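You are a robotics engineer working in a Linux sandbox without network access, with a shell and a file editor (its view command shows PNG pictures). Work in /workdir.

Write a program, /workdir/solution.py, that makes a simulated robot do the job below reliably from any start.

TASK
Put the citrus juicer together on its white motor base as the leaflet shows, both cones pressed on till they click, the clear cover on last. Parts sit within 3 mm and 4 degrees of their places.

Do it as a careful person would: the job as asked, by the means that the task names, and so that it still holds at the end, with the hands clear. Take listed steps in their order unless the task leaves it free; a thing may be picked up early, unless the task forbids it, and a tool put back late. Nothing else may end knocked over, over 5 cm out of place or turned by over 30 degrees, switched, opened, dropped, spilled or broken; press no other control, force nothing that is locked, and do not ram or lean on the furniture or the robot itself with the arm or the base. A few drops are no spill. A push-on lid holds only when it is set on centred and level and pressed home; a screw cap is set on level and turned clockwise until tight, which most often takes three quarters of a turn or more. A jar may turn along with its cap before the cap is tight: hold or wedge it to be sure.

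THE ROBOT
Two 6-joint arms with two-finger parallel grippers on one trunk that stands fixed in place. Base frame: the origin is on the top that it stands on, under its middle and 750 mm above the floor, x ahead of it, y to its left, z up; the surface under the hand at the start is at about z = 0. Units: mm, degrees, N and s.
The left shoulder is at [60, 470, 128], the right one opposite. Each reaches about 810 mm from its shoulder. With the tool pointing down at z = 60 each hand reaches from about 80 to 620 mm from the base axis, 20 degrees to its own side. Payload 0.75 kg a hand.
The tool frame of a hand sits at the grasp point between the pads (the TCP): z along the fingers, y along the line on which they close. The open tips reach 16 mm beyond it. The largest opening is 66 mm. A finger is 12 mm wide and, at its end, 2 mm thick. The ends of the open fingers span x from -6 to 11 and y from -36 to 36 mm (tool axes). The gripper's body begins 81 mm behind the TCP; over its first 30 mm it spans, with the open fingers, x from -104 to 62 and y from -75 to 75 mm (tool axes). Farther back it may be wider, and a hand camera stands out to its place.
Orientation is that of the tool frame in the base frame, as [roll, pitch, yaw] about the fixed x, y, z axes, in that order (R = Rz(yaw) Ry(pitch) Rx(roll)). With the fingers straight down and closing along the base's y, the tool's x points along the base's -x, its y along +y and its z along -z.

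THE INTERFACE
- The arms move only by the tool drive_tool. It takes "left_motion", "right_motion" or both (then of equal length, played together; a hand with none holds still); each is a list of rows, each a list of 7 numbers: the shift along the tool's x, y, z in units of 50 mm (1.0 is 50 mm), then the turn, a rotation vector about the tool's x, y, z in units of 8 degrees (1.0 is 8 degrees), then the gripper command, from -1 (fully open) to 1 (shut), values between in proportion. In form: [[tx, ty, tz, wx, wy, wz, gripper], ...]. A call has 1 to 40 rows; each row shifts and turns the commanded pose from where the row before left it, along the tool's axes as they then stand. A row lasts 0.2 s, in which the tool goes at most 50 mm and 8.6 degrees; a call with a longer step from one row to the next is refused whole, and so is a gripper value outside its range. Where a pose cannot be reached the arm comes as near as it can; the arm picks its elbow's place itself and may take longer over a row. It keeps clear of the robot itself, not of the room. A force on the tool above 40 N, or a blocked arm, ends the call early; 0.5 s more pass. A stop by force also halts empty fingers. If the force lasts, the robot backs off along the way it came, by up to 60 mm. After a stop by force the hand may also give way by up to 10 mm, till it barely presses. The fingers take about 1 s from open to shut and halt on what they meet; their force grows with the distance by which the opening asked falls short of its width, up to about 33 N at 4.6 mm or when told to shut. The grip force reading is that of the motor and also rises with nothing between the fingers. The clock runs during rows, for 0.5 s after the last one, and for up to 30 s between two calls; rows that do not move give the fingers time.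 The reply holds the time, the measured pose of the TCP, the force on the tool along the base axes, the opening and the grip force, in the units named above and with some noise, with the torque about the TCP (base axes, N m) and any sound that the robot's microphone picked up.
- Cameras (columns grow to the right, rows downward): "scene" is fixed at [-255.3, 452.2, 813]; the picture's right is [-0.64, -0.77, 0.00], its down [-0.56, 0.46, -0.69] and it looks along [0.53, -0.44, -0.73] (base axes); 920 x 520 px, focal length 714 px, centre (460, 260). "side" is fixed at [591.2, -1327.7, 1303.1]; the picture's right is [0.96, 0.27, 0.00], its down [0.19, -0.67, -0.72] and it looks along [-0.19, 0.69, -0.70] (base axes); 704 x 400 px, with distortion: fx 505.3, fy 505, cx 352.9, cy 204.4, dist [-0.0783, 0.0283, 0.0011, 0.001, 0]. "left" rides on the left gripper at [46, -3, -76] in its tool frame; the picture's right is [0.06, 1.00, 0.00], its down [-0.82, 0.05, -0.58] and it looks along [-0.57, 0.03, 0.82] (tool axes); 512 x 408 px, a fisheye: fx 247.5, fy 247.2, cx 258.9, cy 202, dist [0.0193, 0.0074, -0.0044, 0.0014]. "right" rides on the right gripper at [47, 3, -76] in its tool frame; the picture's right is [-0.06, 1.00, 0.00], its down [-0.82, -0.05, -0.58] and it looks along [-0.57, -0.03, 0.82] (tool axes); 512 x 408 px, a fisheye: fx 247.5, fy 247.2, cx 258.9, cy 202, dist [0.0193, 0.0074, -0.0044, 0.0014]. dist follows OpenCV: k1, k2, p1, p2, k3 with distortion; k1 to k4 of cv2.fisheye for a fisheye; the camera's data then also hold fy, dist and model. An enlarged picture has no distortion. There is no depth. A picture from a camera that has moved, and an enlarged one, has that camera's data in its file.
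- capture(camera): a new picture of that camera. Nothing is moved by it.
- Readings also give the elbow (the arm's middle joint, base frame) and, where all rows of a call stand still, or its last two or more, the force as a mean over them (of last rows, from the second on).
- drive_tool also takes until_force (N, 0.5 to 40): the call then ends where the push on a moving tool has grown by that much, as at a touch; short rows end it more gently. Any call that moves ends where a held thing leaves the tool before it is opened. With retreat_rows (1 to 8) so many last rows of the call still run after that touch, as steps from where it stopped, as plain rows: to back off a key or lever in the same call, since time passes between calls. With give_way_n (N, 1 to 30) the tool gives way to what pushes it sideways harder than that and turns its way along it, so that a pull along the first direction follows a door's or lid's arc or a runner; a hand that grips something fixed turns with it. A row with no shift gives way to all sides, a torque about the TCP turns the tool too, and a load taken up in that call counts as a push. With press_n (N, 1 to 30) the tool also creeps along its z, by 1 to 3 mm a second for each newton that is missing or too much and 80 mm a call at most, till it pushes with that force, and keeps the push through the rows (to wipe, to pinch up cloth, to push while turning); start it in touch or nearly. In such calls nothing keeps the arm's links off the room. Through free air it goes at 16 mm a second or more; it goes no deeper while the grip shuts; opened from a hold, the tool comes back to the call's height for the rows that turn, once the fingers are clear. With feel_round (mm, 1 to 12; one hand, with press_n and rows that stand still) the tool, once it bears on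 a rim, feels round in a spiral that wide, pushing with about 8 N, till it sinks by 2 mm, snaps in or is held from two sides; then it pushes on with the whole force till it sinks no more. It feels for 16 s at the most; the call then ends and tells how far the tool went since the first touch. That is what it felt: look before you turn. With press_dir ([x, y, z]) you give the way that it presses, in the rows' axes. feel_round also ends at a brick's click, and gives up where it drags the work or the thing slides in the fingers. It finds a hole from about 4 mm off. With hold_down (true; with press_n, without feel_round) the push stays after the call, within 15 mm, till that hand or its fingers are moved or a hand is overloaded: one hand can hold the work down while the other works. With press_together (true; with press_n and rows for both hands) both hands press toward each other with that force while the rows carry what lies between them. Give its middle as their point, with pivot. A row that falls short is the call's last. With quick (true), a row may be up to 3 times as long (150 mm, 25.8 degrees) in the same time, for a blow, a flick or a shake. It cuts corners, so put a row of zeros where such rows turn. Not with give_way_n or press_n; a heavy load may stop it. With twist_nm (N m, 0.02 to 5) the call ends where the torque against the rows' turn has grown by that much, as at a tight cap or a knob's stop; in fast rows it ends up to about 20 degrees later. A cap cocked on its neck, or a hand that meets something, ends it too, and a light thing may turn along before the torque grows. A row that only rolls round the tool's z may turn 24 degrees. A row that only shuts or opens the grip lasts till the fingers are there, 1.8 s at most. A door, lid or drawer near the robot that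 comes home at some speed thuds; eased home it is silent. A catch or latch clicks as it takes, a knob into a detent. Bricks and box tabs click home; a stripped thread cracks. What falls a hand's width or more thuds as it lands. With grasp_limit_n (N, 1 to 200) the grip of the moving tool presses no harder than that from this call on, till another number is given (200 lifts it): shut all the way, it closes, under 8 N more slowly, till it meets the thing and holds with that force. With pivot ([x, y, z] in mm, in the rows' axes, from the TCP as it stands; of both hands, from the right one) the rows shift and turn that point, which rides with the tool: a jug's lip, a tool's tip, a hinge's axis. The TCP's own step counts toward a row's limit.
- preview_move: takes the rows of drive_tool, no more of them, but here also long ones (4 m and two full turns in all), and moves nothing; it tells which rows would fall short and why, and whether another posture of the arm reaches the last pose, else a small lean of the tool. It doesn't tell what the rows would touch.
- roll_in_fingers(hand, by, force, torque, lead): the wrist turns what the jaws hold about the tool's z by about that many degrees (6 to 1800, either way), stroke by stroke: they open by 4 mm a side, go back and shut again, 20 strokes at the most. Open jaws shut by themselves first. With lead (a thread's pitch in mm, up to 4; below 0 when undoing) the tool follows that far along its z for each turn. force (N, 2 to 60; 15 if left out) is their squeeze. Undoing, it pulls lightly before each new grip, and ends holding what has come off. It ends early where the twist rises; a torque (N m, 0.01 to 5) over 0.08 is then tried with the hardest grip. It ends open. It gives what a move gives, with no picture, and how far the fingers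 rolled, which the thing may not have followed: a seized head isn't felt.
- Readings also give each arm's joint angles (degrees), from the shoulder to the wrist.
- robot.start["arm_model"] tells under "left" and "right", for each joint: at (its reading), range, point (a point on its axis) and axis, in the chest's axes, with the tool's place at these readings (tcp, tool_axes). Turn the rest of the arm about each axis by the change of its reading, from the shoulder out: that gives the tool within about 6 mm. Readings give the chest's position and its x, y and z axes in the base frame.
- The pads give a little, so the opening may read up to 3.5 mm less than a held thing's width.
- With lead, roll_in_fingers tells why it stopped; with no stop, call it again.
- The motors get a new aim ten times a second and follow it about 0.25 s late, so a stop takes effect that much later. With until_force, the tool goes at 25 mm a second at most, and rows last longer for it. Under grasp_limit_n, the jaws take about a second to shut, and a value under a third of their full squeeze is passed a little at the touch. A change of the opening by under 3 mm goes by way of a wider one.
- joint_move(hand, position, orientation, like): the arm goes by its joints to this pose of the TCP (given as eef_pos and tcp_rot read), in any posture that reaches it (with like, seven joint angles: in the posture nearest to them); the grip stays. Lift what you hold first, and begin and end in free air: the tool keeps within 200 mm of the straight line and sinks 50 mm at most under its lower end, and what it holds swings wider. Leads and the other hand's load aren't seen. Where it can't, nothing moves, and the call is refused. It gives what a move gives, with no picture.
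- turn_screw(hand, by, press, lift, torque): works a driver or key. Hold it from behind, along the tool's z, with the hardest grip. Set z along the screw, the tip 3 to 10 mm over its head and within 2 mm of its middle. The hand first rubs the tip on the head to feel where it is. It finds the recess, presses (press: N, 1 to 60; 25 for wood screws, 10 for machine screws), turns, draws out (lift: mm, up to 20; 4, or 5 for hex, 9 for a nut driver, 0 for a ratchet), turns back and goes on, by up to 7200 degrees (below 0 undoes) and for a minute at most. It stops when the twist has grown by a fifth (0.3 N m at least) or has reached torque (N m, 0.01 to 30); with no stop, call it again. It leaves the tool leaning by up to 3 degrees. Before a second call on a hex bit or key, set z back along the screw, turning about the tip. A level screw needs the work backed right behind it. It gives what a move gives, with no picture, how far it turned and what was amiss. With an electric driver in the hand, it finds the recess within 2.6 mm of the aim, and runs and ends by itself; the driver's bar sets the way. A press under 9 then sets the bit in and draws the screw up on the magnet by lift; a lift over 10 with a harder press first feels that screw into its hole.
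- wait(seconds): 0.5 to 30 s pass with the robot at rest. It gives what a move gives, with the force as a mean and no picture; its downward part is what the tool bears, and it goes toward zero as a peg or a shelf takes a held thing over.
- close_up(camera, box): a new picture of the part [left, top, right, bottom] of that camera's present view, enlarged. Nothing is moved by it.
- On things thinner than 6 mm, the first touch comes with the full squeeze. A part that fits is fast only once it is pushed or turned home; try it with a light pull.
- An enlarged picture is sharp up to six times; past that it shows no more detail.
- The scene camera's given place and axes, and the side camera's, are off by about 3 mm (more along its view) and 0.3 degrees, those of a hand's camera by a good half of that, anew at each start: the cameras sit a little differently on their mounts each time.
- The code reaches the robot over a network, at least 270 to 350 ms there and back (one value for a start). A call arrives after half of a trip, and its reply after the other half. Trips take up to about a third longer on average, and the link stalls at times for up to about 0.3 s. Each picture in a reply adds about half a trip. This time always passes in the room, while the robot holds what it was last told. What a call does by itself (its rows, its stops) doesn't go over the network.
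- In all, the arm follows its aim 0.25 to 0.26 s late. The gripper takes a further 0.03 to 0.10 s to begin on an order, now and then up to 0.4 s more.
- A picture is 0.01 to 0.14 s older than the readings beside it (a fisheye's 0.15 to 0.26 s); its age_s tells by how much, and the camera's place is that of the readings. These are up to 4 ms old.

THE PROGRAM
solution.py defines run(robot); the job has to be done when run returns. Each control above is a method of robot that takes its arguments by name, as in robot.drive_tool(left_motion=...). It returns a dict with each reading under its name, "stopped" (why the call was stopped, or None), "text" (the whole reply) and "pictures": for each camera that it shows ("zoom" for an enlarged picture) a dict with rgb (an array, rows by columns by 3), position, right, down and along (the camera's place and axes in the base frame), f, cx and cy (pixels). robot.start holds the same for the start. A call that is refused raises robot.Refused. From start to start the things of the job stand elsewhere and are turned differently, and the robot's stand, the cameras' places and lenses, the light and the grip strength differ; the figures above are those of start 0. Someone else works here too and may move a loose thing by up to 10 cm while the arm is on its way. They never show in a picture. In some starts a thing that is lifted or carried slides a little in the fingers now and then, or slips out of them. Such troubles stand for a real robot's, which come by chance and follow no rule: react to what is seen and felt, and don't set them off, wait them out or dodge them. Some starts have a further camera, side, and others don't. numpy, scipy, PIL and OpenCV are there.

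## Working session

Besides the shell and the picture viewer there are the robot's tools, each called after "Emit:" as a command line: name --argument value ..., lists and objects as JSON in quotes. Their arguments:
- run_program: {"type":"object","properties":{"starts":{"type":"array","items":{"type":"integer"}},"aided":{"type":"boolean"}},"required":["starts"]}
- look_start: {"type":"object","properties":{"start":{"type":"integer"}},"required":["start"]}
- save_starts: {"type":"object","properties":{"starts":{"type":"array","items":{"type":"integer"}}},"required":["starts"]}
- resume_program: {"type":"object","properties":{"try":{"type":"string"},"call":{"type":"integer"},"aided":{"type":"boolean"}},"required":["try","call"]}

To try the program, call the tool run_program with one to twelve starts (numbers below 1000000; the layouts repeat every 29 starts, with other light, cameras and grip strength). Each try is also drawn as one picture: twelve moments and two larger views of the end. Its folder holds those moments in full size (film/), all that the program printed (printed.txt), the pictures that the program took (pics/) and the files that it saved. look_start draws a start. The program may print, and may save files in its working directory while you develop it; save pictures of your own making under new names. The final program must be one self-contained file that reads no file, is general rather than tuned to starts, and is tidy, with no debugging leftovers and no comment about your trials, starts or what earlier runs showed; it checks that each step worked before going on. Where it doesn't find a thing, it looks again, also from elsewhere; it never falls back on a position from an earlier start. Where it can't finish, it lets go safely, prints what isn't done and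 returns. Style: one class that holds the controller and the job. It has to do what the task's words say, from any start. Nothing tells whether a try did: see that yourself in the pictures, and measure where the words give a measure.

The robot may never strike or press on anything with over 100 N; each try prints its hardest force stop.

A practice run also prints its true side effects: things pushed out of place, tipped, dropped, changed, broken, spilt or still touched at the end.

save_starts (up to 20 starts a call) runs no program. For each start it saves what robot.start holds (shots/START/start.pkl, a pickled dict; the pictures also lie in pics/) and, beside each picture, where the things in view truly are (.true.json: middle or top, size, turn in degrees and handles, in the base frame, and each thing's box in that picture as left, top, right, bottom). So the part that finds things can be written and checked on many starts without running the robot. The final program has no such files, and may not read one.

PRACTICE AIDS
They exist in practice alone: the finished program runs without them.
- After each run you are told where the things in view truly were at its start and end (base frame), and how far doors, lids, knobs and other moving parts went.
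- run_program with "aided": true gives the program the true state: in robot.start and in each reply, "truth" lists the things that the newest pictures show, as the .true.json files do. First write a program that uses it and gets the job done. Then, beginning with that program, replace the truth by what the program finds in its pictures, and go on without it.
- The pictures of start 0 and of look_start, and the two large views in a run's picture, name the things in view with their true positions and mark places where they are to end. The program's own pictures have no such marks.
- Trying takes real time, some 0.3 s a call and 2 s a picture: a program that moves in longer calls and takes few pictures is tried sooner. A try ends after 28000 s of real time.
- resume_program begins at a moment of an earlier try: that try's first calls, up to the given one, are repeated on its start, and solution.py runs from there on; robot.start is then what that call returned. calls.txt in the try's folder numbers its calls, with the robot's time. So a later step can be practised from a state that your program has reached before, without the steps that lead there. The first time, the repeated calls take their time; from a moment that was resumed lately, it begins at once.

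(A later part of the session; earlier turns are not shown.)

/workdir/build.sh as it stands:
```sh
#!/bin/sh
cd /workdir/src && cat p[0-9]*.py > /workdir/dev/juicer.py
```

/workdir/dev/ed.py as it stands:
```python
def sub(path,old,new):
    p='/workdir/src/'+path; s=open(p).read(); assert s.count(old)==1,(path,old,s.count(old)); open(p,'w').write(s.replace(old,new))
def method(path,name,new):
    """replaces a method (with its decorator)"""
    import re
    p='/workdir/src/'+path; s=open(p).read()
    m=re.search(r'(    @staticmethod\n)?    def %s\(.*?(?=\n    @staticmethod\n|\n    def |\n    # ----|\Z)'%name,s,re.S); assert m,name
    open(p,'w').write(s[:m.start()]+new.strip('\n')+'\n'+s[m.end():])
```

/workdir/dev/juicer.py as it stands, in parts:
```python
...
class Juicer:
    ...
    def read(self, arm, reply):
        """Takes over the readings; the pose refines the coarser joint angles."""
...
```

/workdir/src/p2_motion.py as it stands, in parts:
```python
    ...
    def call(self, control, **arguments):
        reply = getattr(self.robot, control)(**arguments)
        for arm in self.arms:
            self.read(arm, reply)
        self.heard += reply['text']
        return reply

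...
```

```bash
cd /workdir && cat > /tmp/e.py <<'E'
import sys; sys.path.insert(0,'/workdir/dev')
from ed import *
sub('p2_motion.py',"""        for arm in self.arms:
            self.read(arm, reply)
""","""        for arm in self.arms:
            if arm.name + '_joint angles' in reply:
                self.read(arm, reply)
""")
E
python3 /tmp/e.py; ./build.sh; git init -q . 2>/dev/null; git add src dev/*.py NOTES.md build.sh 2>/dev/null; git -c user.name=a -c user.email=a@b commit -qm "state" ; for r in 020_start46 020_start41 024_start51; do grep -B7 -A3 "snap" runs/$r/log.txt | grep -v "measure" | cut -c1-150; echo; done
```

```text
[237 452s]     nudge [-0.7 -0.7 -4.1] -> [-0.2  0.  -0.8 -0.   0.1 -0.1] way [-0.   0.7  1.   1.  -1.  -0. ] bias [ 0 -2  2 -1  0  1]
[238 453s]     nudge [-0.2  0.  -3.6] -> [-0.3 -0.  -0.7 -0.1  0.1 -0.1] way [-0.   0.7  1.   1.  -1.  -0. ] bias [ 0 -2  3 -1 -1  1]
[239 455s]     nudge [-0.3 -0.  -3.6] -> [-0.2 -0.3 -1.  -0.2  0.2 -0.1] way [-0.   0.7  1.   1.  -1.  -0. ] bias [ 0 -2  5 -1 -2  1]
[240 456s]     nudge [-0.2 -0.3 -2.3] -> [ 0.1  0.4  1.1  0.2  0.  -0.1] way [-0.   1.   0.3  0.   1.  -0. ] bias [ 0 -2  3 -1  0  1]
[240 456s]   gate 135 calls 5 [242.9 -47.2 129.9]
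[241 457s]     nudge [ 0.1  0.4 -4. ] -> [ 0.3  0.3  0.6  0.1  0.  -0.1] way [-0.   0.7  1.   0.  -1.  -0. ] bias [ 0 -2  2 -1  0  1]
[242 459s] !! drive_tool None ['heard: snap']
[242 459s]     nudge [ 0.3  0.3 -3.4] -> [-0.7 -0.2 -0.8 -0.2  0.2 -0.1] way [-0.   0.7  1.  -1.  -1.  -0. ] bias [ 0 -2  3  0 -1  1]
[243 459s]   gauge small cone True share 0.57 n 60 change(tool) [ 0.  -0.   0.1  0.1  0.3 -0. ] opening 38.8 err [ 0.7 -1.6  0.7] tilt 0.2/0
[243 459s]   release small cone [0.7 0.2 0.7]
--
[270 515s]     nudge [-0.3  0.2 -3.6] -> [-0.3 -0.1  0.3  0.1  0.1 -0.4] way [ 0.   0.7  1.   1.  -1.   0. ] bias [ 0 -3  1  1 -1 -1]
[271 516s]     nudge [-0.3 -0.1 -3.6] -> [ 0.8 -0.2  1.1  0.1 -0.1 -0.1] way [ 0.   0.7  1.   1.  -1.  -1. ] bias [ 0 -3  0  0  0  0]
[271 516s]   gate 138 calls 5 [242.3 -46.6 133. ]
[272 517s]     nudge [ 0.8 -0.2 -1.3] -> [ 0.3 -0.3 -1.   0.   0.  -0. ] way [ 0.   1.   0.3 -1.  -1.  -0. ] bias [ 0 -2  0  0 -1  0]
[273 519s]     nudge [ 0.3 -0.3 -4. ] -> [-0.2  0.6 -3.4  0.3  0.2 -0. ] way [ 0.   0.7  1.  -0.  -1.  -0. ] bias [ 0 -2  4  0 -4  0]
[274 520s]     nudge [-0.2  0.6 -4. ] -> [ 0.  -0.  -0.1  0.1  0.1 -0. ] way [ 0.   0.7  1.  -0.  -1.  -0. ] bias [ 0 -3  5  0 -4  0]
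[275 522s]     nudge [ 0.  -0.  -3.4] -> [-0.   0.2 -1.6  0.1  0.1 -0. ] way [ 0.   1.   0.3 -0.  -0.  -0. ] bias [ 0 -1  3  0 -3  0]
[276 523s] !! drive_tool None ['heard: snap']
[276 523s]     nudge [-0.   0.2 -1.6] -> [-0.1  0.3 -1.1  0.2  0.2 -0. ] way [ 0.   1.   0.3 -0.  -0.  -0. ] bias [ 0  0  3  0 -2  0]
[277 523s]   gauge large cone True share 0.97 n 84 change(tool) [ 0.1 -0.  -0.1  0.1 -0.1 -0. ] opening 56.4 err [ 1.1 -2.1  1.8] tilt 0.3/1
[277 523s]   release large cone [ 0.1 -0.3  1.1]

[207 400s]     nudge [-0.3 -1.5 -5. ] -> [-0.3  0.3 -0.  -0.   0.3  0.4] way [ 0.   0.7  1.  -1.  -1.   1. ] bias [-1 -3  1  2  0 -1]
[208 402s]     nudge [-0.3  0.3 -3.6] -> [ 0.5  0.   0.1  0.3 -0.2  0.5] way [ 0.   1.   0.3  1.  -1.   0. ] bias [ 0 -3  1  0  0  0]
[209 403s]     nudge [ 0.5  0.  -3.3] -> [-0.5 -0.3 -0.4  0.1  0.2  0.5] way [ 0.   0.7  1.  -1.  -1.   0. ] bias [-1 -3  2  1  0  0]
[209 403s]   gate 135 calls 4 [199.9 -58.5 131.4]
[210 404s]     nudge [-0.5 -0.3 -4. ] -> [0.3 0.3 0.3 0.1 0.1 0.5] way [ 0.   0.7  1.   1.  -1.   0. ] bias [-1 -3  2  1  0 -1]
[211 406s]     nudge [ 0.3  0.3 -4. ] -> [ 0.2 -0.  -1.6 -0.2  0.2  0.5] way [ 0.   0.7  1.   0.  -1.   0. ] bias [-1 -3  4  1 -3 -1]
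[212 407s]     nudge [ 0.2 -0.  -2.7] -> [ 0.  -0.2 -0.6 -0.   0.1  0.5] way [ 0.   1.   0.3 -1.  -0.   0. ] bias [-1 -2  3  1 -2 -1]
[213 408s] !! drive_tool None ['heard: snap']
[213 408s]     nudge [ 0.  -0.2 -0.6] -> [-1.  -0.2  0.5 -0.   0.4  0.2] way [ 0.   0.7  1.  -0.  -1.  -1. ] bias [ 0 -2  3  2 -1 -1]
[214 408s]   gauge small cone True share 0.65 n 70 change(tool) [-0.  -0.  -0.1  0.1  0.1 -0. ] opening 38.7 err [-3.5  0.5 -0.4] tilt 0.5/0
[214 408s]   release small cone [ 1.   0.3 -0.4]
--
[246 464s]     nudge [ 0.3  0.1 -3.6] -> [-0.4  1.3  0.4  0.6  0.2 -0.4] way [ 0.   1.   0.3 -1.  -0.   0. ] bias [ 0 -2  0  1 -1  1]
[246 464s]   gate 138 calls 4 [200.1 -60.  134.3]
[247 465s]     nudge [-0.4  1.3 -1.3] -> [ 0.6 -0.7 -1.   0.1 -0.2  0.2] way [ 0.   0.7  1.   1.  -1.   1. ] bias [ 0 -2  2  0 -2  2]
[248 466s]     nudge [ 0.6 -0.7 -1.3] -> [ 0.6 -0.6 -0.3  0.2 -0.2  0.3] way [ 0.   0.7  1.  -1.  -1.   0. ] bias [-1 -2  3 -1 -3  1]
[249 467s]     nudge [ 0.6 -0.6 -1.3] -> [-0.6 -0.3  1.2  0.1  0.2  0.3] way [ 0.   0.7  1.  -1.  -1.   0. ] bias [-1 -2  1  0  0  1]
[250 469s]     nudge [-0.6 -0.3 -4. ] -> [ 0.2  0.5 -0.1  0.1  0.1  0.3] way [ 0.   0.7  1.   1.  -1.   0. ] bias [ 0 -2  1  0 -1  1]
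[251 470s]     nudge [ 0.2  0.5 -1.8] -> [-0.3  0.1 -0.9  0.1  0.2  0.4] way [ 0.   1.   0.3  0.  -1.   0. ] bias [-1 -2  1  0 -1  0]
[252 471s] !! drive_tool None ['heard: snap']
[252 471s]     nudge [-0.3  0.1 -0.9] -> [-0.5 -0.1 -0.1  0.1  0.   0.4] way [ 0.   1.   0.3  1.  -0.   0. ] bias [ 0 -2  1  0 -1  1]
[253 471s]   gauge large cone True share 0.93 n 78 change(tool) [-0.   0.  -0.1 -0.1 -0.4  0. ] opening 55.2 err [-2.9  0.5  1. ] tilt 0.4/1
[253 471s]   release large cone [0.4 0.2 0.3]

[234 409s]     nudge [-0.6 -0.3 -1.1] -> [-0.5 -0.3 -0.8 -0.2 -0.2  0.2] way [-0.   0.7  1.   1.  -1.  -0. ] bias [ 0 -5  5  2 -1 -1]
[235 411s]     nudge [-0.5 -0.3 -3.6] -> [ 0.3 -0.4  0.2 -0.3 -0.3  0.2] way [-0.   0.7  1.   1.  -1.  -0. ] bias [ 0 -5  5  1 -1 -1]
[236 412s]     nudge [ 0.3 -0.4 -3.6] -> [-0.4 -0.  -0.1 -0.4 -0.1  0.2] way [-0.   0.7  1.  -1.  -1.  -0. ] bias [ 0 -6  5  2  0 -1]
[236 412s]   gate 135 calls 5 [ 191.  -103.7  131.4]
[237 414s]     nudge [-0.4 -0.  -4. ] -> [ 0.2 -0.3  1.6  0.1 -0.5  0.2] way [-0.   1.   0.3  1.  -0.  -0. ] bias [ 0 -6  4  1  1 -1]
[238 415s]     nudge [ 0.2 -0.3 -3.8] -> [ 0.   0.5 -0.9  0.2 -0.4  0.2] way [-0.   0.7  1.  -1.  -1.  -0. ] bias [ 0 -6  5  1 -1 -1]
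[239 416s]     nudge [ 0.   0.5 -0.9] -> [-0.3  0.2 -0.6  0.1 -0.4  0.3] way [-0.   0.7  1.  -0.  -1.  -0. ] bias [ 0 -6  6  1 -2 -1]
[240 418s] !! drive_tool None ['heard: snap']
[240 418s]     nudge [-0.3  0.2 -0.6] -> [-0.8  0.   0.4 -0.  -0.3  0.4] way [-0.   0.7  1.   1.  -1.  -0. ] bias [ 0 -6  5  2 -1 -1]
[241 418s]   gauge small cone True share 0.70 n 72 change(tool) [ 0.1  0.2 -1.4  0.5 -5.1  0.3] opening 37.6 err [ 0.2 -0.7  2. ] tilt 5.1/2
bash: git: command not found
```

```bash
cd /workdir && for r in 020_start45 020_start47 020_start50; do grep -B5 "press 8" runs/$r/log.txt | cut -c1-150; echo; done; sed -n 225,242p runs/024_start46/calls.txt | tr '\n' ';'; mkdir -p bak; cp -r src bak/src_$(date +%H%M)
```

```text
[254 478s]   gate 135 calls 8 [256.4 -38.  128.7]
[255 480s]     nudge [-0.1  0.3 -4. ] -> [ 0.6 -0.1  0.9  0.3 -0.1  0.2] way [-0.   1.   0.3  1.  -1.  -1. ] bias [ 1 -2 -2 -1  1  1]
[256 481s]     nudge [ 0.6 -0.1 -1.8] -> [-1.  -0.6 -1.9  0.2  0.3  0.1] way [-0.   0.7  1.  -1.  -1.  -0. ] bias [ 0 -2  1  0  0  1]
[257 482s]     nudge [-1.  -0.6 -1.3] -> [-0.1 -0.1  1.   0.3  0.1  0.2] way [-0.   0.7  1.   1.  -1.  -0. ] bias [ 0 -2  0  1  1  0]
[258 484s] !! drive_tool None ['heard: snap']
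[259 486s]   press 8 [ 0.3 -2.8 -0.7] True

[448 891s]     nudge [ 0.7 -0.8 -1.3] -> [ 0.3  0.2 -0.8  0.1 -0.1 -0.2] way [ 0.   1.   0.3 -1.  -1.  -0. ] bias [ 1  2  2  2 -1  0]
[449 892s]     nudge [ 0.3  0.2 -1.2] -> [ 0.1  0.4 -1.   0.1 -0.1 -0.2] way [ 0.   1.   0.3 -1.  -0.  -0. ] bias [ 1  3  2  1 -1  0]
[450 893s]     nudge [ 0.1  0.4 -1. ] -> [ 0.2  0.4 -0.6  0.1 -0.1 -0.2] way [ 0.   0.7  1.  -1.  -1.  -0. ] bias [ 1  3  3  1 -1  0]
[451 894s]     nudge [ 0.2  0.4 -0.6] -> [ 0.2  0.3 -0.3  0.  -0.1 -0.2] way [ 0.   0.7  1.  -1.  -0.  -0. ] bias [ 1  3  3  0 -1  0]
[452 896s] !! drive_tool None ['heard: snap']
[453 898s]   press 8 [ 0.4  1.3 -1.6] True

[242 471s]     nudge [-0.   0.4 -4. ] -> [-0.2 -0.4  0.1  0.   0.  -0.1] way [ 0.   0.7  1.  -0.  -1.   0. ] bias [ 1 -2 -2  0  0 -1]
[243 473s]     nudge [-0.2 -0.4 -4. ] -> [-0.4  0.4 -0.4  0.4  0.2 -0.2] way [ 0.   0.7  1.   1.  -1.   0. ] bias [ 1 -2 -1  0  1 -1]
[244 474s]     nudge [-0.4  0.4 -1.2] -> [ 0.9 -0.4 -0.7  0.3 -0.2 -0.2] way [0.  1.  0.3 1.  1.  0. ] bias [ 1 -1 -2 -1  1 -1]
[245 475s]     nudge [ 0.9 -0.4 -0.7] -> [-0.7 -0.8 -0.3  0.   0.3 -0.2] way [ 0.   1.   0.3 -1.  -1.   0. ] bias [ 0 -1 -2  1  0 -1]
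[246 478s] !! drive_tool None ['heard: snap']
[247 479s]   press 8 [-0.2  0.8 -1.2] True

225 422.0 s drive_tool;226 423.3 s drive_tool;227 424.8 s drive_tool;228 426.2 s drive_tool;229 427.5 s drive_tool;230 427.9 s close_up;231 429.0 s capture;232 431.7 s drive_tool;233 432.9 s drive_tool;234 433.3 s close_up;235 436.4 s drive_tool;236 437.6 s drive_tool;237 437.9 s close_up;238 440.9 s drive_tool;239 442.2 s drive_tool;240 442.5 s close_up;241 445.3 s drive_tool;242 447.2 s drive_tool;
```

Emit:
run_program --starts '[46,51]' --aided true

```text
start 46: the program ran to its end; ended at 611 s after 325 calls; force stops 0; side effects: none; picture: runs/026_start46/film.png
truly, at the start (base frame, mm): juicer motor base middle [243.0, -45.0, 29.0], turned -90.0 degrees; drive spindle middle [357.0, -29.0, 48.0], turned 88.0 degrees; juicer jug middle [269.0, 149.0, 30.0], turned -172.0 degrees; pulp strainer middle [220.0, -211.0, 11.0], turned 94.0 degrees; pulp sweep middle [187.0, 305.0, 8.0], turned 88.0 degrees; juicer cover middle [332.0, -392.0, 40.0], turned 141.0 degrees; small juicing cone middle [346.0, -158.0, 17.0], turned 83.0 degrees; large juicing cone middle [366.0, 31.0, 24.0], turned 93.0 degrees; leaflet middle [540.0, -38.0, 133.0], turned -98.0 degrees; mill spring middle [218.0, 370.0, 8.0], turned 90.0 degrees; pepper mill knob middle [298.0, 390.0, 9.0], turned 90.0 degrees; pepper mill foot middle [213.0, 443.0, 10.0], turned 90.0 degrees; pepper grinder ring middle [313.0, 465.0, 7.0], turned 90.0 degrees; pepper mill body middle [233.0, 530.0, 44.0], turned 90.0 degrees; pepper mill head middle [333.0, 553.0, 17.0], turned -90.0 degrees
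truly, at the end (base frame, mm): juicer motor base middle [243.0, -45.0, 29.0], turned -90.0 degrees; drive spindle middle [242.0, -45.0, 86.0], turned 87.0 degrees; juicer jug middle [257.0, -47.0, 82.0], turned 174.0 degrees; pulp strainer middle [242.0, -45.0, 111.0], turned 112.0 degrees; pulp sweep middle [230.0, -42.0, 112.0], turned 166.0 degrees; juicer cover middle [241.0, -46.0, 156.0], turned -176.0 degrees; small juicing cone middle [242.0, -45.0, 139.0], turned 147.0 degrees; large juicing cone middle [242.0, -45.0, 149.0], turned 106.0 degrees; pepper mill body middle [233.0, 530.0, 44.0], turned 90.0 degrees; pepper grinder ring middle [313.0, 465.0, 7.0], turned 90.0 degrees; pepper mill knob middle [298.0, 390.0, 9.0], turned 90.0 degrees; pepper mill head middle [333.0, 553.0, 17.0], turned -90.0 degrees; pepper mill foot middle [213.0, 443.0, 10.0], turned 90.0 degrees; mill spring middle [218.0, 370.0, 8.0], turned 90.0 degrees; pepper grinder shaft middle [348.0, 645.0, 69.0], turned -90.0 degrees; salt grinder shaft middle [348.0, 705.0, 69.0], turned -90.0 degrees
[239 449s] !! drive_tool None ['heard: snap']
[279 524s] !! drive_tool None ['heard: snap']

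start 51: the program ran to its end; ended at 718 s after 417 calls; force stops 0; side effects: none; picture: runs/026_start51/film.png
truly, at the start (base frame, mm): juicer motor base middle [189.0, -104.0, 29.0], turned 3.0 degrees; drive spindle middle [327.0, -128.0, 48.0], turned 118.0 degrees; juicer jug middle [166.0, 129.0, 30.0], turned 163.0 degrees; pulp strainer middle [124.0, -275.0, 11.0], turned 84.0 degrees; pulp sweep middle [399.0, 266.0, 8.0], turned -62.0 degrees; juicer cover middle [267.0, -456.0, 40.0], turned 27.0 degrees; small juicing cone middle [359.0, -278.0, 17.0], turned -148.0 degrees; large juicing cone middle [388.0, 32.0, 24.0], turned 71.0 degrees; leaflet middle [550.0, -73.0, 133.0], turned -90.0 degrees; pepper mill knob middle [298.0, 390.0, 9.0], turned 90.0 degrees; mill spring middle [218.0, 370.0, 8.0], turned 90.0 degrees; pepper mill foot middle [213.0, 443.0, 10.0], turned 90.0 degrees; pepper grinder ring middle [313.0, 465.0, 7.0], turned 90.0 degrees; pepper mill body middle [233.0, 530.0, 44.0], turned 90.0 degrees
truly, at the end (base frame, mm): juicer motor base middle [189.0, -104.0, 29.0], turned 3.0 degrees; drive spindle middle [189.0, -104.0, 86.0], turned 151.0 degrees; juicer jug middle [203.0, -111.0, 82.0], turned 150.0 degrees; pulp strainer middle [189.0, -104.0, 111.0], turned 53.0 degrees; pulp sweep middle [192.0, -116.0, 112.0], turned -74.0 degrees; juicer cover middle [190.0, -104.0, 156.0], turned 30.0 degrees; small juicing cone middle [189.0, -104.0, 139.0], turned -101.0 degrees; large juicing cone middle [189.0, -104.0, 149.0], turned 87.0 degrees; pepper mill body middle [233.0, 530.0, 44.0], turned 90.0 degrees; pepper grinder ring middle [313.0, 465.0, 7.0], turned 90.0 degrees;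 pepper mill knob middle [298.0, 390.0, 9.0], turned 90.0 degrees; pepper mill head middle [333.0, 553.0, 17.0], turned -90.0 degrees; pepper mill foot middle [213.0, 443.0, 10.0], turned 90.0 degrees; mill spring middle [218.0, 370.0, 8.0], turned 90.0 degrees; pepper grinder shaft middle [348.0, 645.0, 69.0], turned -90.0 degrees; salt grinder shaft middle [348.0, 705.0, 69.0], turned -90.0 degrees
[182 316s] TROUBLE the strainer sits off centre
[208 363s] TROUBLE the strainer sits off centre
[307 540s] !! drive_tool None ['heard: snap']
[379 644s] !! drive_tool None ['heard: snap']
```

```bash
cd /workdir && grep -h "DONE" runs/026_start*/log.txt runs/024_start*/log.txt | grep "strainer\|cover"; awk '/DONE jug/{f=1} /DONE strainer/{exit} f' runs/026_start51/log.txt | grep -v "measure \(cover\|small\|large\|sweep\)" | tail -n +22| cut -c1-150
```

```text
[157 303s] DONE strainer est [-0.7  0.  99.8] true [ -1.   0. 100.] 0
[324 602s] DONE cover est [ -1.2  -0.2 115.7] true [ -2.  -1. 116.] 0
[232 406s] DONE strainer est [ 0.1  2.1 99.7] true [  1.   2. 100.] 0
[416 711s] DONE cover est [  0.5   0.1 115.7] true [  1.   0. 116.] 0
[160 303s] DONE strainer est [-1.  -0.3 99.7] true [ -1.   0. 100.] 0
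[141 281s] DONE strainer est [ 0.6  0.1 99.8] true [  0.   0. 100.] 0
[167 293s] DONE strainer est [ 1.   0.8 99.8] true [  2.   1. 100.] 0
[162 306s] DONE strainer est [ 0.6  0.4 99.8] true [  0.   1. 100.] 0
[136 253s]     nudge [-1.  -0.1 -5.8] -> [ 0.7 -0.  -1.2 -0.5 -0.1 -0.8] way [ 0.  -0.7  1.   1.  -1.  -0. ] bias [-1 -3  1 -2  1  0]
[137 255s]     nudge [ 0.7 -0.  -1.2] -> [-0.7  0.3 -0.3 -0.5  0.2 -0.8] way [ 0.  -0.7  1.  -1.  -1.  -0. ] bias [-1 -3  1 -1  1  0]
[138 256s]     nudge [-0.7  0.3 -0.3] -> [-0.1  0.7 -0.4 -0.4  0.1 -0.8] way [ 0.  -0.7  0.3  1.  -0.  -0. ] bias [-1 -3  1 -1  0  0]
[139 257s]     nudge [-0.1  0.7 -0.4] -> [ 0.9 -0.6  0.1 -0.8 -0.1 -0.8] way [ 0.  -0.7  0.3  1.  -1.  -0. ] bias [-1 -2  1 -2  1  0]
[140 258s]     nudge [ 0.9 -0.6  0.1] -> [-0.3  2.   0.6 -0.2  0.1 -0.8] way [ 0.  -0.7  0.3 -1.   1.  -0. ] bias [-1 -2 -1 -1  1  0]
[141 260s]     nudge [-0.3  2.   0.6] -> [-0.3  0.1  0.4 -0.7  0.1 -0.8] way [ 0.  -0.7 -1.   1.  -1.  -0. ] bias [ 0 -2 -2 -1  2  0]
[142 261s]     nudge [-0.3  0.1 -3.6] -> [-0.1 -0.1 -0.9 -0.8  0.1 -1.2] way [ 0.  -0.7  1.   1.  -1.  -1. ] bias [-1 -2 -1  0  1  0]
[143 262s]     nudge [-0.1 -0.1 -3.6] -> [-0.2 -0.7 -1.4 -1.1  0.1 -1.1] way [ 0.  -0.7  1.   0.  -1.  -0. ] bias [-1 -2  1  0  1  0]
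[144 264s]     nudge [-0.2 -0.7 -1.7] -> [ 0.1  0.2  0.1 -1.   0.1 -1.1] way [ 0.  -0.7  1.   0.  -1.  -0. ] bias [-1 -2  0  0  1  0]
[144 264s]   gate 122 calls 9 [ 189.9 -102.6  117.9]
[145 265s]     nudge [ 0.1  0.2 -2.9] -> [ 0.   0.4  0.8 -1.1  0.1 -1.3] way [ 0.  -0.7  1.   0.  -1.  -1. ] bias [-1 -1 -1  0  2  0]
[146 266s]     nudge [0.  0.4 0.8] -> [-0.1  0.5  0.6 -1.1  0.1 -1.4] way [ 0.  -0.7 -1.   0.   1.  -0. ] bias [-1 -1 -2  0  3  0]
[147 267s]     nudge [-0.1  0.5  0.6] -> [-0.1  0.7 -1.  -1.1  0.1 -1.4] way [ 0.  -0.7 -1.   1.   1.  -0. ] bias [-1 -1 -2  0  1  1]
[148 268s]     nudge [-0.1  0.7 -1. ] -> [ 0.5 -0.3 -0.9 -1.2 -0.2 -1.9] way [ 0.  -0.7 -0.3  1.   0.  -1. ] bias [-1 -1 -1 -1  1  0]
[149 270s]     nudge [ 0.5 -0.3 -0.9] -> [-1.  -0.6 -0.2 -1.3  0.2 -2. ] way [ 0.  -0.7  1.  -1.  -1.  -0. ] bias [-1 -1 -1  0  3  0]
[150 271s]     nudge [-1.  -0.6 -0.2] -> [ 0.5  1.8 -0.5 -0.8 -0.3 -1.9] way [ 0.  -0.7  0.3  1.   1.  -0. ] bias [ 0 -1 -1  0  0  1]
[151 272s]     nudge [ 0.5  1.8 -0.5] -> [-0.   0.1 -0.5 -1.2  0.  -1.7] way [ 0.  -0.7  0.3 -1.  -1.   1. ] bias [-1 -1 -1  0  0  1]
[152 273s]     nudge [-0.   0.1 -0.5] -> [-0.   0.  -0.7 -1.3  0.  -1.7] way [ 0.  -0.7  0.3 -0.  -0.   0. ] bias [-1  0 -1  0  0  1]
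[153 275s]     nudge [-0.   0.  -3.6] -> [-0.6 -0.8 -0.6 -1.7  0.1 -1.6] way [ 0.  -0.7  1.  -0.  -1.   0. ] bias [0 0 0 0 1 1]
[154 276s]     nudge [-0.6 -0.8 -1.2] -> [ 0.7 -0.7 -0.6 -1.7 -0.2 -1.7] way [ 0.  -0.7  1.   1.  -0.  -1. ] bias [ 0  0  1 -1  1  0]
[155 277s]     nudge [ 0.7 -0.7 -1.2] -> [-0.6  1.1  0.7 -1.2 -0.1 -2.5] way [ 0.  -0.7  1.  -1.  -0.  -1. ] bias [ 0  0 -1  0  1  1]
[156 278s]     nudge [-0.6  1.1 -1.2] -> [-0.4  0.9 -1.2 -1.3 -0.1 -2.5] way [ 0.  -0.7  1.   1.  -1.  -0. ] bias [ 0  0  0  1 -1  1]
[157 280s]     nudge [-0.4  0.9 -1.2] -> [ 1.1 -0.5  1.3 -1.9 -0.4 -2.1] way [ 0.  -0.7  1.   1.  -1.   1. ] bias [ 0  0 -1 -1  2  2]
[157 280s]   gate 112 calls 13 [ 189.  -101.8  107.8]
[158 281s]     nudge [ 0.7 -1.3 -1.3] -> [-0.5 -0.8 -1.5 -1.8 -0.2 -2.1] way [ 0.  -0.7  1.  -1.  -1.   0. ] bias [ 0  0  1 -2  1  2]
[159 282s]     nudge [-0.5 -0.8 -1.3] -> [-0.4  0.7 -0.1 -1.3  0.4 -2.8] way [ 1.  -0.7  1.  -1.  -0.  -1. ] bias [0 0 1 0 1 0]
[160 283s]     nudge [-0.4  0.7 -1.3] -> [-0.1 -0.1 -0.9 -1.5  0.4 -3. ] way [ 0.  -0.7  1.   1.  -1.  -0. ] bias [0 0 1 0 1 1]
[161 285s]     nudge [-0.1 -0.1 -4. ] -> [ 0.2 -0.1 -0.1 -1.7  0.4 -3.2] way [ 0.  -0.7  1.   1.  -1.  -1. ] bias [0 1 1 0 1 0]
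[162 286s]     nudge [ 0.2 -0.1 -2.8] -> [ 2.8 -0.1 -1.8 -0.5 -0.1 -0.3] way [-1.  1. -1.  1.  1.  1.] bias [-2  4 -1 -1  3  0]
[163 287s]     nudge [ 2.8 -0.1 -1.3] -> [ 1.7 -1.1 -1.5 -0.4 -0.  -1. ] way [-0.   1.  -0.3 -1.   0.  -1. ] bias [-2  4  1 -4  2  1]
[164 288s]     nudge [ 1.7 -1.1 -1.3] -> [ 0.8 -0.3 -1.9  0.1  0.3 -1.2] way [-0.   1.  -0.3 -1.   1.  -0. ] bias [-3  5  2 -4  0  1]
[165 290s]     nudge [ 0.8 -0.3 -1.3] -> [ 1.3 -0.4 -0.9 -0.  -0.1 -0.4] way [-1.   1.  -0.3  1.  -1.   1. ] bias [-4  5  2 -4 -1  2]
[166 291s]     nudge [ 1.3 -0.4 -1.3] -> [ 0.3 -0.5 -1.5 -0.   0.1 -0.4] way [-0.   1.  -0.3 -1.  -0.   0. ] bias [-4  6  3 -5 -1  2]
[167 292s]     nudge [ 0.3 -0.5 -2.2] -> [ 0.1 -0.6 -2.4  0.   0.3 -0.3] way [-0.   1.  -0.3 -1.  -0.   1. ] bias [-4  6  3 -5 -1  2]
[168 293s]     nudge [ 0.1 -0.6 -2.4] -> [ 0.1 -0.3 -2.5  0.   0.4  0.2] way [-0.   1.  -0.3 -1.  -0.   1. ] bias [-4  6  3 -5 -1  1]
[169 293s]   gauge strainer True share 0.88 n 256 change(tool) [ 0.3 -0.6 -0.1  1.4  0.1  0.3] opening 8.6 err [-0.3  0.6  2.3] tilt 1.8/2
[170 293s]   r measure base share 0.65 n 36 seen 0.9 surp 0.4 NO shift [-0.2  0.1 -0.  -0.  -0.1  0.3] err [ 0.6  0.9 -0. ] tilt 0.0/0
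[170 293s]   r measure spindle share 0.87 n 13 seen 0.4 surp 0.3 NO shift [-0.  -0.2  0.1  0.1 -0.  -0. ] err [ 0.7  1.1 -0.1] tilt 0.4/0
[170 293s]   r measure jug share 0.20 n 3 seen 1.0 surp 0.3 NO shift [-0.  -0.2  0.1  0.   0.  -0. ] err [1.3 1.7 0.2] tilt 0.1/0 yaw -0
[171 298s]     nudge [-0.   0.3 -2.6] -> [ 0.5 -0.4 -1.1  0.5 -0.2  1.8] way [-1.   1.  -0.3  1.  -1.   0. ] bias [-4  6  3 -5 -2  2]
[172 300s]     nudge [ 0.5 -0.4 -1.1] -> [-0.4 -0.9 -0.9  0.4 -0.3  1.1] way [-0.   0.7  1.   0.  -0.  -1. ] bias [-4  6  4 -5 -2  0]
[173 301s]     nudge [-0.4 -0.9 -0.9] -> [-0.6 -0.8 -0.8  0.3 -0.3  1. ] way [-0.   0.7  1.   0.  -1.   1. ] bias [-3  6  4 -5 -1  3]
[174 302s]     nudge [-0.6 -0.8 -0.8] -> [-0.6 -0.8 -0.7  0.2 -0.3  1.1] way [-0.   0.7  1.   1.  -0.   0. ] bias [-3  6  5 -5 -1  3]
[175 302s]   gauge strainer True share 0.88 n 259 change(tool) [-0.  -0.1 -0.2  0.4 -0.7  0.1] opening 8.6 err [-0.6  0.6  0.6] tilt 0.5/0
[175 302s]   release strainer [0.7 0.7 0.9]
[179 310s]   r measure base share 0.74 n 23 seen 1.0 surp 0.3 OK shift [-0.  -0.2 -0.  -0.   0.   0.9] err [ 0.6  0.9 -0. ] tilt 0.0/0
[179 310s]   r measure spindle share 0.73 n 11 seen 0.5 surp 0.5 NO shift [-0.  -0.3  0.2  0.2  0.  -0.1] err [-0.3  1.1 -0.1] tilt 0.4/1
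[179 310s]   r measure strainer share 0.89 n 265 seen 0.8 surp 1.0 OK shift [ 1.  -1.3  0.4  0.  -0.3 -0.1] err [-0.   1.7 -0. ] tilt 0.2/0
[180 310s]   r measure strainer share 0.89 n 217 seen 0.8 surp 0.8 OK shift [0.  0.3 0.2 0.  0.1 0. ] err [-0.   1.7 -0. ] tilt 0.2/0
[182 316s]   r measure base share 0.83 n 197 seen 1.0 surp 1.2 OK shift [ 0.4  0.1  0.7  0.3 -0.1 -2.6] err [ 0.3  1.  -0. ] tilt 0.0/0
[182 316s]   r measure spindle share 0.98 n 40 seen 1.0 surp 0.5 OK shift [ 0.1 -0.1 -0.2  0.1  0.2 -0.1] err [-0.5  1.2 -0.2] tilt 0.4/1
[182 316s]   r measure jug share 0.45 n 39 seen 1.0 surp 1.5 NO shift [ 0.9  0.4  0.2 -0.2 -0.  -0.1] err [-1.   1.8  0.2] tilt 0.1/0 yaw -0
[182 316s]   r measure strainer share 0.93 n 470 seen 1.0 surp 0.8 OK shift [-0.  -0.8  0.2 -0.  -0.  -0. ] err [-0.1  1.1 -0.3] tilt 0.0/0
[182 316s] TROUBLE the strainer sits off centre
[182 316s] checkpoint trouble182
[182 316s] plan strainer right lean 0 cost 0.1 q [ 80.6   6.7 101.8  -2.   71.1  -7.6] 2.3s
[184 324s]   r measure base share 0.62 n 16 seen 1.0 surp 0.6 NO shift [-0.1  0.8  0.   0.1  0.  -0.1] err [ 0.2  1.1 -0. ] tilt 0.0/0
[184 324s]   r measure spindle share 0.90 n 26 seen 1.0 surp 0.2 OK shift [-0.1  0.1 -0.  -0.  -0.   0. ] err [-0.6  1.2 -0.2] tilt 0.4/1
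[184 324s]   r measure strainer share 0.85 n 190 seen 0.9 surp 1.3 OK shift [ 0.2  1.1 -0.1  0.1  0.   0.2] err [-0.1  1.3 -0.3] tilt 0.0/0
[186 328s]   r measure strainer share 0.93 n 244 seen 0.8 surp 1.3 OK shift [-0.   0.6  0.6  0.1 -0.   0.1] err [-0.1  1.3 -0.3] tilt 0.0/0
[189 334s]     nudge [  0.9  -0.9 -10. ] -> [ 0.2 -0.9 -0.  -0.   0.2 -0.1] way [ 0.  1.  1. -1. -1.  0.] bias [ 0 -3  1  1  0  1]
[190 336s]     nudge [ 0.2 -0.9 -7.5] -> [-0.3  0.2  0.3 -0.   0.4 -0.1] way [ 0.  1.  1. -1. -1.  0.] bias [ 0 -3  0  1  1  1]
[191 336s]   r measure base share 0.71 n 44 seen 1.0 surp 0.3 OK shift [-0.1 -0.   0.  -0.   0.1  0. ] err [ 0.2  1.1 -0. ] tilt 0.0/0
[191 336s]   r measure spindle share 0.79 n 11 seen 0.4 surp 0.2 NO shift [0.  0.1 0.  0.  0.  0. ] err [-0.6  1.1 -0.1] tilt 0.3/1
[191 336s]   r measure jug share 0.25 n 4 seen 1.0 surp 0.5 NO shift [ 0.2  0.3  0.  -0.  -0.1  0. ] err [-1.   1.9  0.2] tilt 0.1/0 yaw -0
[191 336s]   r measure strainer share 0.92 n 304 seen 0.7 surp 0.7 OK shift [ 0.1  0.2 -0.2  0.  -0.1  0. ] err [-0.1  1.4 -0.3] tilt 0.0/0
[193 339s]   gauge strainer True share 0.88 n 272 change(tool) [-0.8  0.5 -0.1  0.2 -0.1 -0.6] opening 9.6 err [-0.6  0.2 -0.2] tilt 0.2/0
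[194 342s]     nudge [-1.2 -0.1  1.4] -> [-0.2  1.2  0.4  0.3 -0.2  0.2] way [ 0.   0.7 -1.   1.   1.   0. ] bias [ 0 -3 -1  1  0  0]
[195 343s]     nudge [-0.2  1.2  0.4] -> [-0.2  0.7  0.3  0.2 -0.3  0.1] way [ 0.   0.7 -1.   1.   0.  -1. ] bias [ 0 -3 -1  1  0 -1]
[196 344s]     nudge [-0.2  0.7  0.3] -> [-0.3 -0.3  0.2 -0.  -0.3  0.1] way [ 0.   0.7 -0.3  1.  -1.  -0. ] bias [ 1 -3 -1  1  1 -1]
[197 346s]     nudge [-0.3 -0.3 -1.3] -> [-0.3 -0.4 -1.3 -0.  -0.3  0.1] way [ 0.   1.  -0.3  1.  -0.   1. ] bias [ 1 -2 -1  1  1  0]
[198 347s]     nudge [-0.3 -0.4 -1.3] -> [-0.3 -0.1 -1.1 -0.1 -0.3  0.5] way [ 0.   1.  -0.3  1.  -0.   1. ] bias [ 1 -1 -1  1  1  0]
[199 348s]     nudge [-0.3 -0.1 -1.1] -> [-0.  -0.1 -0.6  0.  -0.4  0.7] way [ 0.   1.  -0.3  1.  -0.   0. ] bias [ 1 -1  0  2  1 -1]
[200 349s]     nudge [-0.  -0.1 -0.6] -> [ 0.  -0.2 -0.1  0.1 -0.4  0.7] way [ 0.   1.  -0.3  0.  -0.   0. ] bias [ 1 -1  0  2  1 -1]
[201 349s]   gauge strainer True share 0.86 n 261 change(tool) [-1.3 -0.1 -0.3  0.4 -0.2 -0.9] opening 9.5 err [-0.8 -0.4  0.1] tilt 0.1/0
[201 349s]   release strainer [0.1 1.5 0.4]
[205 357s]   r measure base share 0.67 n 30 seen 1.0 surp 0.3 NO shift [-0.1 -0.1 -0.   0.  -0.   0. ] err [ 0.2  1.1 -0. ] tilt 0.0/0
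[205 357s]   r measure spindle share 1.00 n 29 seen 0.9 surp 0.8 OK shift [-0.2  0.3 -0.2 -0.4 -0.2  0.1] err [-0.7  0.2 -0.2] tilt 0.4/0
[205 357s]   r measure strainer share 0.90 n 262 seen 0.8 surp 0.6 OK shift [ 0.3  0.9 -0.2  0.1 -0.2  0. ] err [-0.5  1.3 -0.5] tilt 0.1/0
[206 357s]   r measure strainer share 0.92 n 232 seen 0.8 surp 0.8 OK shift [ 0.1 -0.   0.4 -0.   0.   0. ] err [-0.5  1.4 -0.3] tilt 0.1/0
[208 363s]   r measure base share 0.82 n 202 seen 1.0 surp 1.2 OK shift [ 0.2 -0.6  0.1  0.2 -0.1  0.2] err [ 0.1  0.9 -0. ] tilt 0.0/0
[208 363s]   r measure spindle share 0.88 n 35 seen 1.0 surp 0.1 OK shift [ 0. -0.  0. -0.  0. -0.] err [-0.8  0.1 -0.2] tilt 0.4/0
[208 363s]   r measure jug share 0.83 n 74 seen 1.0 surp 1.4 OK shift [ 0.6  1.1 -0.1  0.2 -0.  -0.6] err [0.4 0.5 0.2] tilt 0.1/0 yaw -1
[208 363s]   r measure strainer share 0.95 n 472 seen 1.0 surp 0.4 OK shift [-0.  -0.5 -0.   0.   0.  -0. ] err [-0.5  1.  -0.3] tilt 0.0/0
[208 363s] TROUBLE the strainer sits off centre
[208 363s] checkpoint trouble208
[208 363s] plan strainer right lean 10 cost 0.1 q [ 79.8   0.7 110.1   0.2  59.1 -10.3] 2.5s
[210 370s]   r measure base share 0.59 n 17 seen 0.7 surp 0.4 NO shift [-0.5  0.1 -0.   0.   0.   0. ] err [0.1 1.  0. ] tilt 0.0/0
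[210 370s]   r measure spindle share 1.00 n 29 seen 1.0 surp 0.6 OK shift [-0.3  0.4 -0.  -0.1 -0.   0.1] err [-0.8  0.2 -0.2] tilt 0.5/0
[210 370s]   r measure strainer share 0.87 n 213 seen 1.0 surp 1.0 OK shift [ 0.1  0.7 -0.1 -0.  -0.   0.1] err [-0.5  1.2 -0.3] tilt 0.0/0
[212 374s]   r measure strainer share 0.94 n 248 seen 0.8 surp 0.9 OK shift [-0.4  0.3  0.3  0.1 -0.   0. ] err [-0.6  1.2 -0.3] tilt 0.0/0
[215 380s]     nudge [  0.2  -0.9 -10. ] -> [ 0.4 -0.1 -0.2  0.2  0.2  0.1] way [-0.  1.  1. -1. -1. -0.] bias [ 1 -3  1 -1  1  0]
[216 382s]     nudge [ 0.4 -0.1 -6.1] -> [-0.2  0.2  0.4  0.   0.4 -0. ] way [-0.  1.  1. -1. -1. -0.] bias [ 1 -3  0  0  2  0]
[217 382s]   r measure base share 0.68 n 50 seen 0.8 surp 0.5 NO shift [ 0.2 -0.   0.1  0.   0.   0. ] err [0.1 0.9 0. ] tilt 0.0/0
[217 382s]   r measure spindle share 0.83 n 10 seen 0.3 surp 0.2 NO shift [ 0.1  0.   0.  -0.1 -0.   0. ] err [-0.8  0.1 -0.2] tilt 0.4/0
[217 382s]   r measure jug share 0.49 n 18 seen 1.0 surp 0.8 NO shift [ 0.5  0.2 -0.   0.1 -0.1  0.2] err [0.4 0.6 0.2] tilt 0.1/0 yaw -1
[217 382s]   r measure strainer share 0.86 n 275 seen 0.7 surp 1.1 OK shift [ 0.4  0.3 -0.1  0.  -0.1  0.1] err [-0.5  1.2 -0.3] tilt 0.0/0
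[219 385s]   gauge strainer True share 0.87 n 255 change(tool) [ 1.3  1.  -0.3  0.3 -0.1  1. ] opening 9.7 err [-0.5 -0.1 -0.2] tilt 0.2/0
[220 388s]     nudge [ 0.6 -1.   1.4] -> [-0.3  0.5  0.4  0.3  0.4  0.3] way [-0.   0.7 -1.  -1.   1.   1. ] bias [ 1 -3 -1  2  2  1]
[221 389s]     nudge [-0.3  0.5  0.4] -> [-0.1 -0.2 -0.1  0.   0.3  0.8] way [-0.   0.7 -0.3  1.  -1.   1. ] bias [ 0 -3  0  2  2  0]
[222 390s]     nudge [-0.1 -0.2 -1.6] -> [ 0.  -0.3 -1.3 -0.   0.3  1. ] way [-0.   1.  -0.3  0.  -0.   1. ] bias [ 1 -2  0  1  2  0]
[223 391s]     nudge [ 0.  -0.3 -1.3] -> [ 0.  -0.3 -1.3 -0.   0.3  1. ] way [-0.   1.  -0.3  0.  -0.   1. ] bias [ 1 -1  0  1  2  1]
[224 393s]     nudge [ 0.  -0.3 -1.3] -> [-0.  -0.  -0.3  0.2  0.3  1.2] way [-0.   1.  -0.3  0.  -0.   1. ] bias [ 0 -1  0  3  2 -1]
[225 393s]   gauge strainer True share 0.83 n 243 change(tool) [-1.2  0.1  0.4 -0.3 -0.3 -0.9] opening 9.7 err [ 0.1  0.3 -0.2] tilt 0.2/0
[225 393s]   release strainer [-0.   1.3  0.1]
[229 400s]   r measure base share 0.59 n 29 seen 0.8 surp 0.5 NO shift [ 0.1  0.3  0.1 -0.   0.   0. ] err [0.1 0.9 0. ] tilt 0.0/0
[229 400s]   r measure spindle share 0.94 n 32 seen 1.0 surp 0.3 OK shift [ 0.1  0.2  0.  -0.1  0.1  0. ] err [-0.8  0.2 -0.2] tilt 0.5/0
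[229 400s]   r measure jug share 0.55 n 11 seen 1.0 surp 0.3 NO shift [ 0.3  0.1 -0.   0.1 -0.1  0.1] err [0.4 0.6 0.2] tilt 0.1/0 yaw -1
[229 400s]   r measure strainer share 0.91 n 283 seen 0.8 surp 0.8 OK shift [ 0.3  1.2  0.1  0.1 -0.2  0. ] err [-0.7  1.3 -0.2] tilt 0.1/0
[230 400s]   r measure strainer share 0.94 n 247 seen 0.8 surp 1.0 OK shift [-0.3  0.   0.4 -0.   0.1  0. ] err [-0.8  1.3 -0. ] tilt 0.1/0
[232 406s]   r measure base share 0.81 n 196 seen 1.0 surp 1.4 OK shift [-0.1 -0.6  0.1  0.2 -0.1  0.2] err [0.1 0.8 0. ] tilt 0.0/0
[232 406s]   r measure spindle share 0.90 n 36 seen 1.0 surp 0.1 OK shift [-0. -0. -0. -0. -0.  0.] err [-0.8  0.1 -0.2] tilt 0.5/0
[232 406s]   r measure jug share 0.68 n 60 seen 1.0 surp 0.7 OK shift [-0.   0.4 -0.3  0.3 -0.   0.5] err [0.3 0.7 0.1] tilt 0.1/0 yaw -1
[232 406s]   r measure strainer share 0.94 n 465 seen 1.0 surp 0.6 OK shift [ 0.  -0.5  0.2  0.   0.  -0. ] err [-0.8  0.9 -0.3] tilt 0.0/0
```

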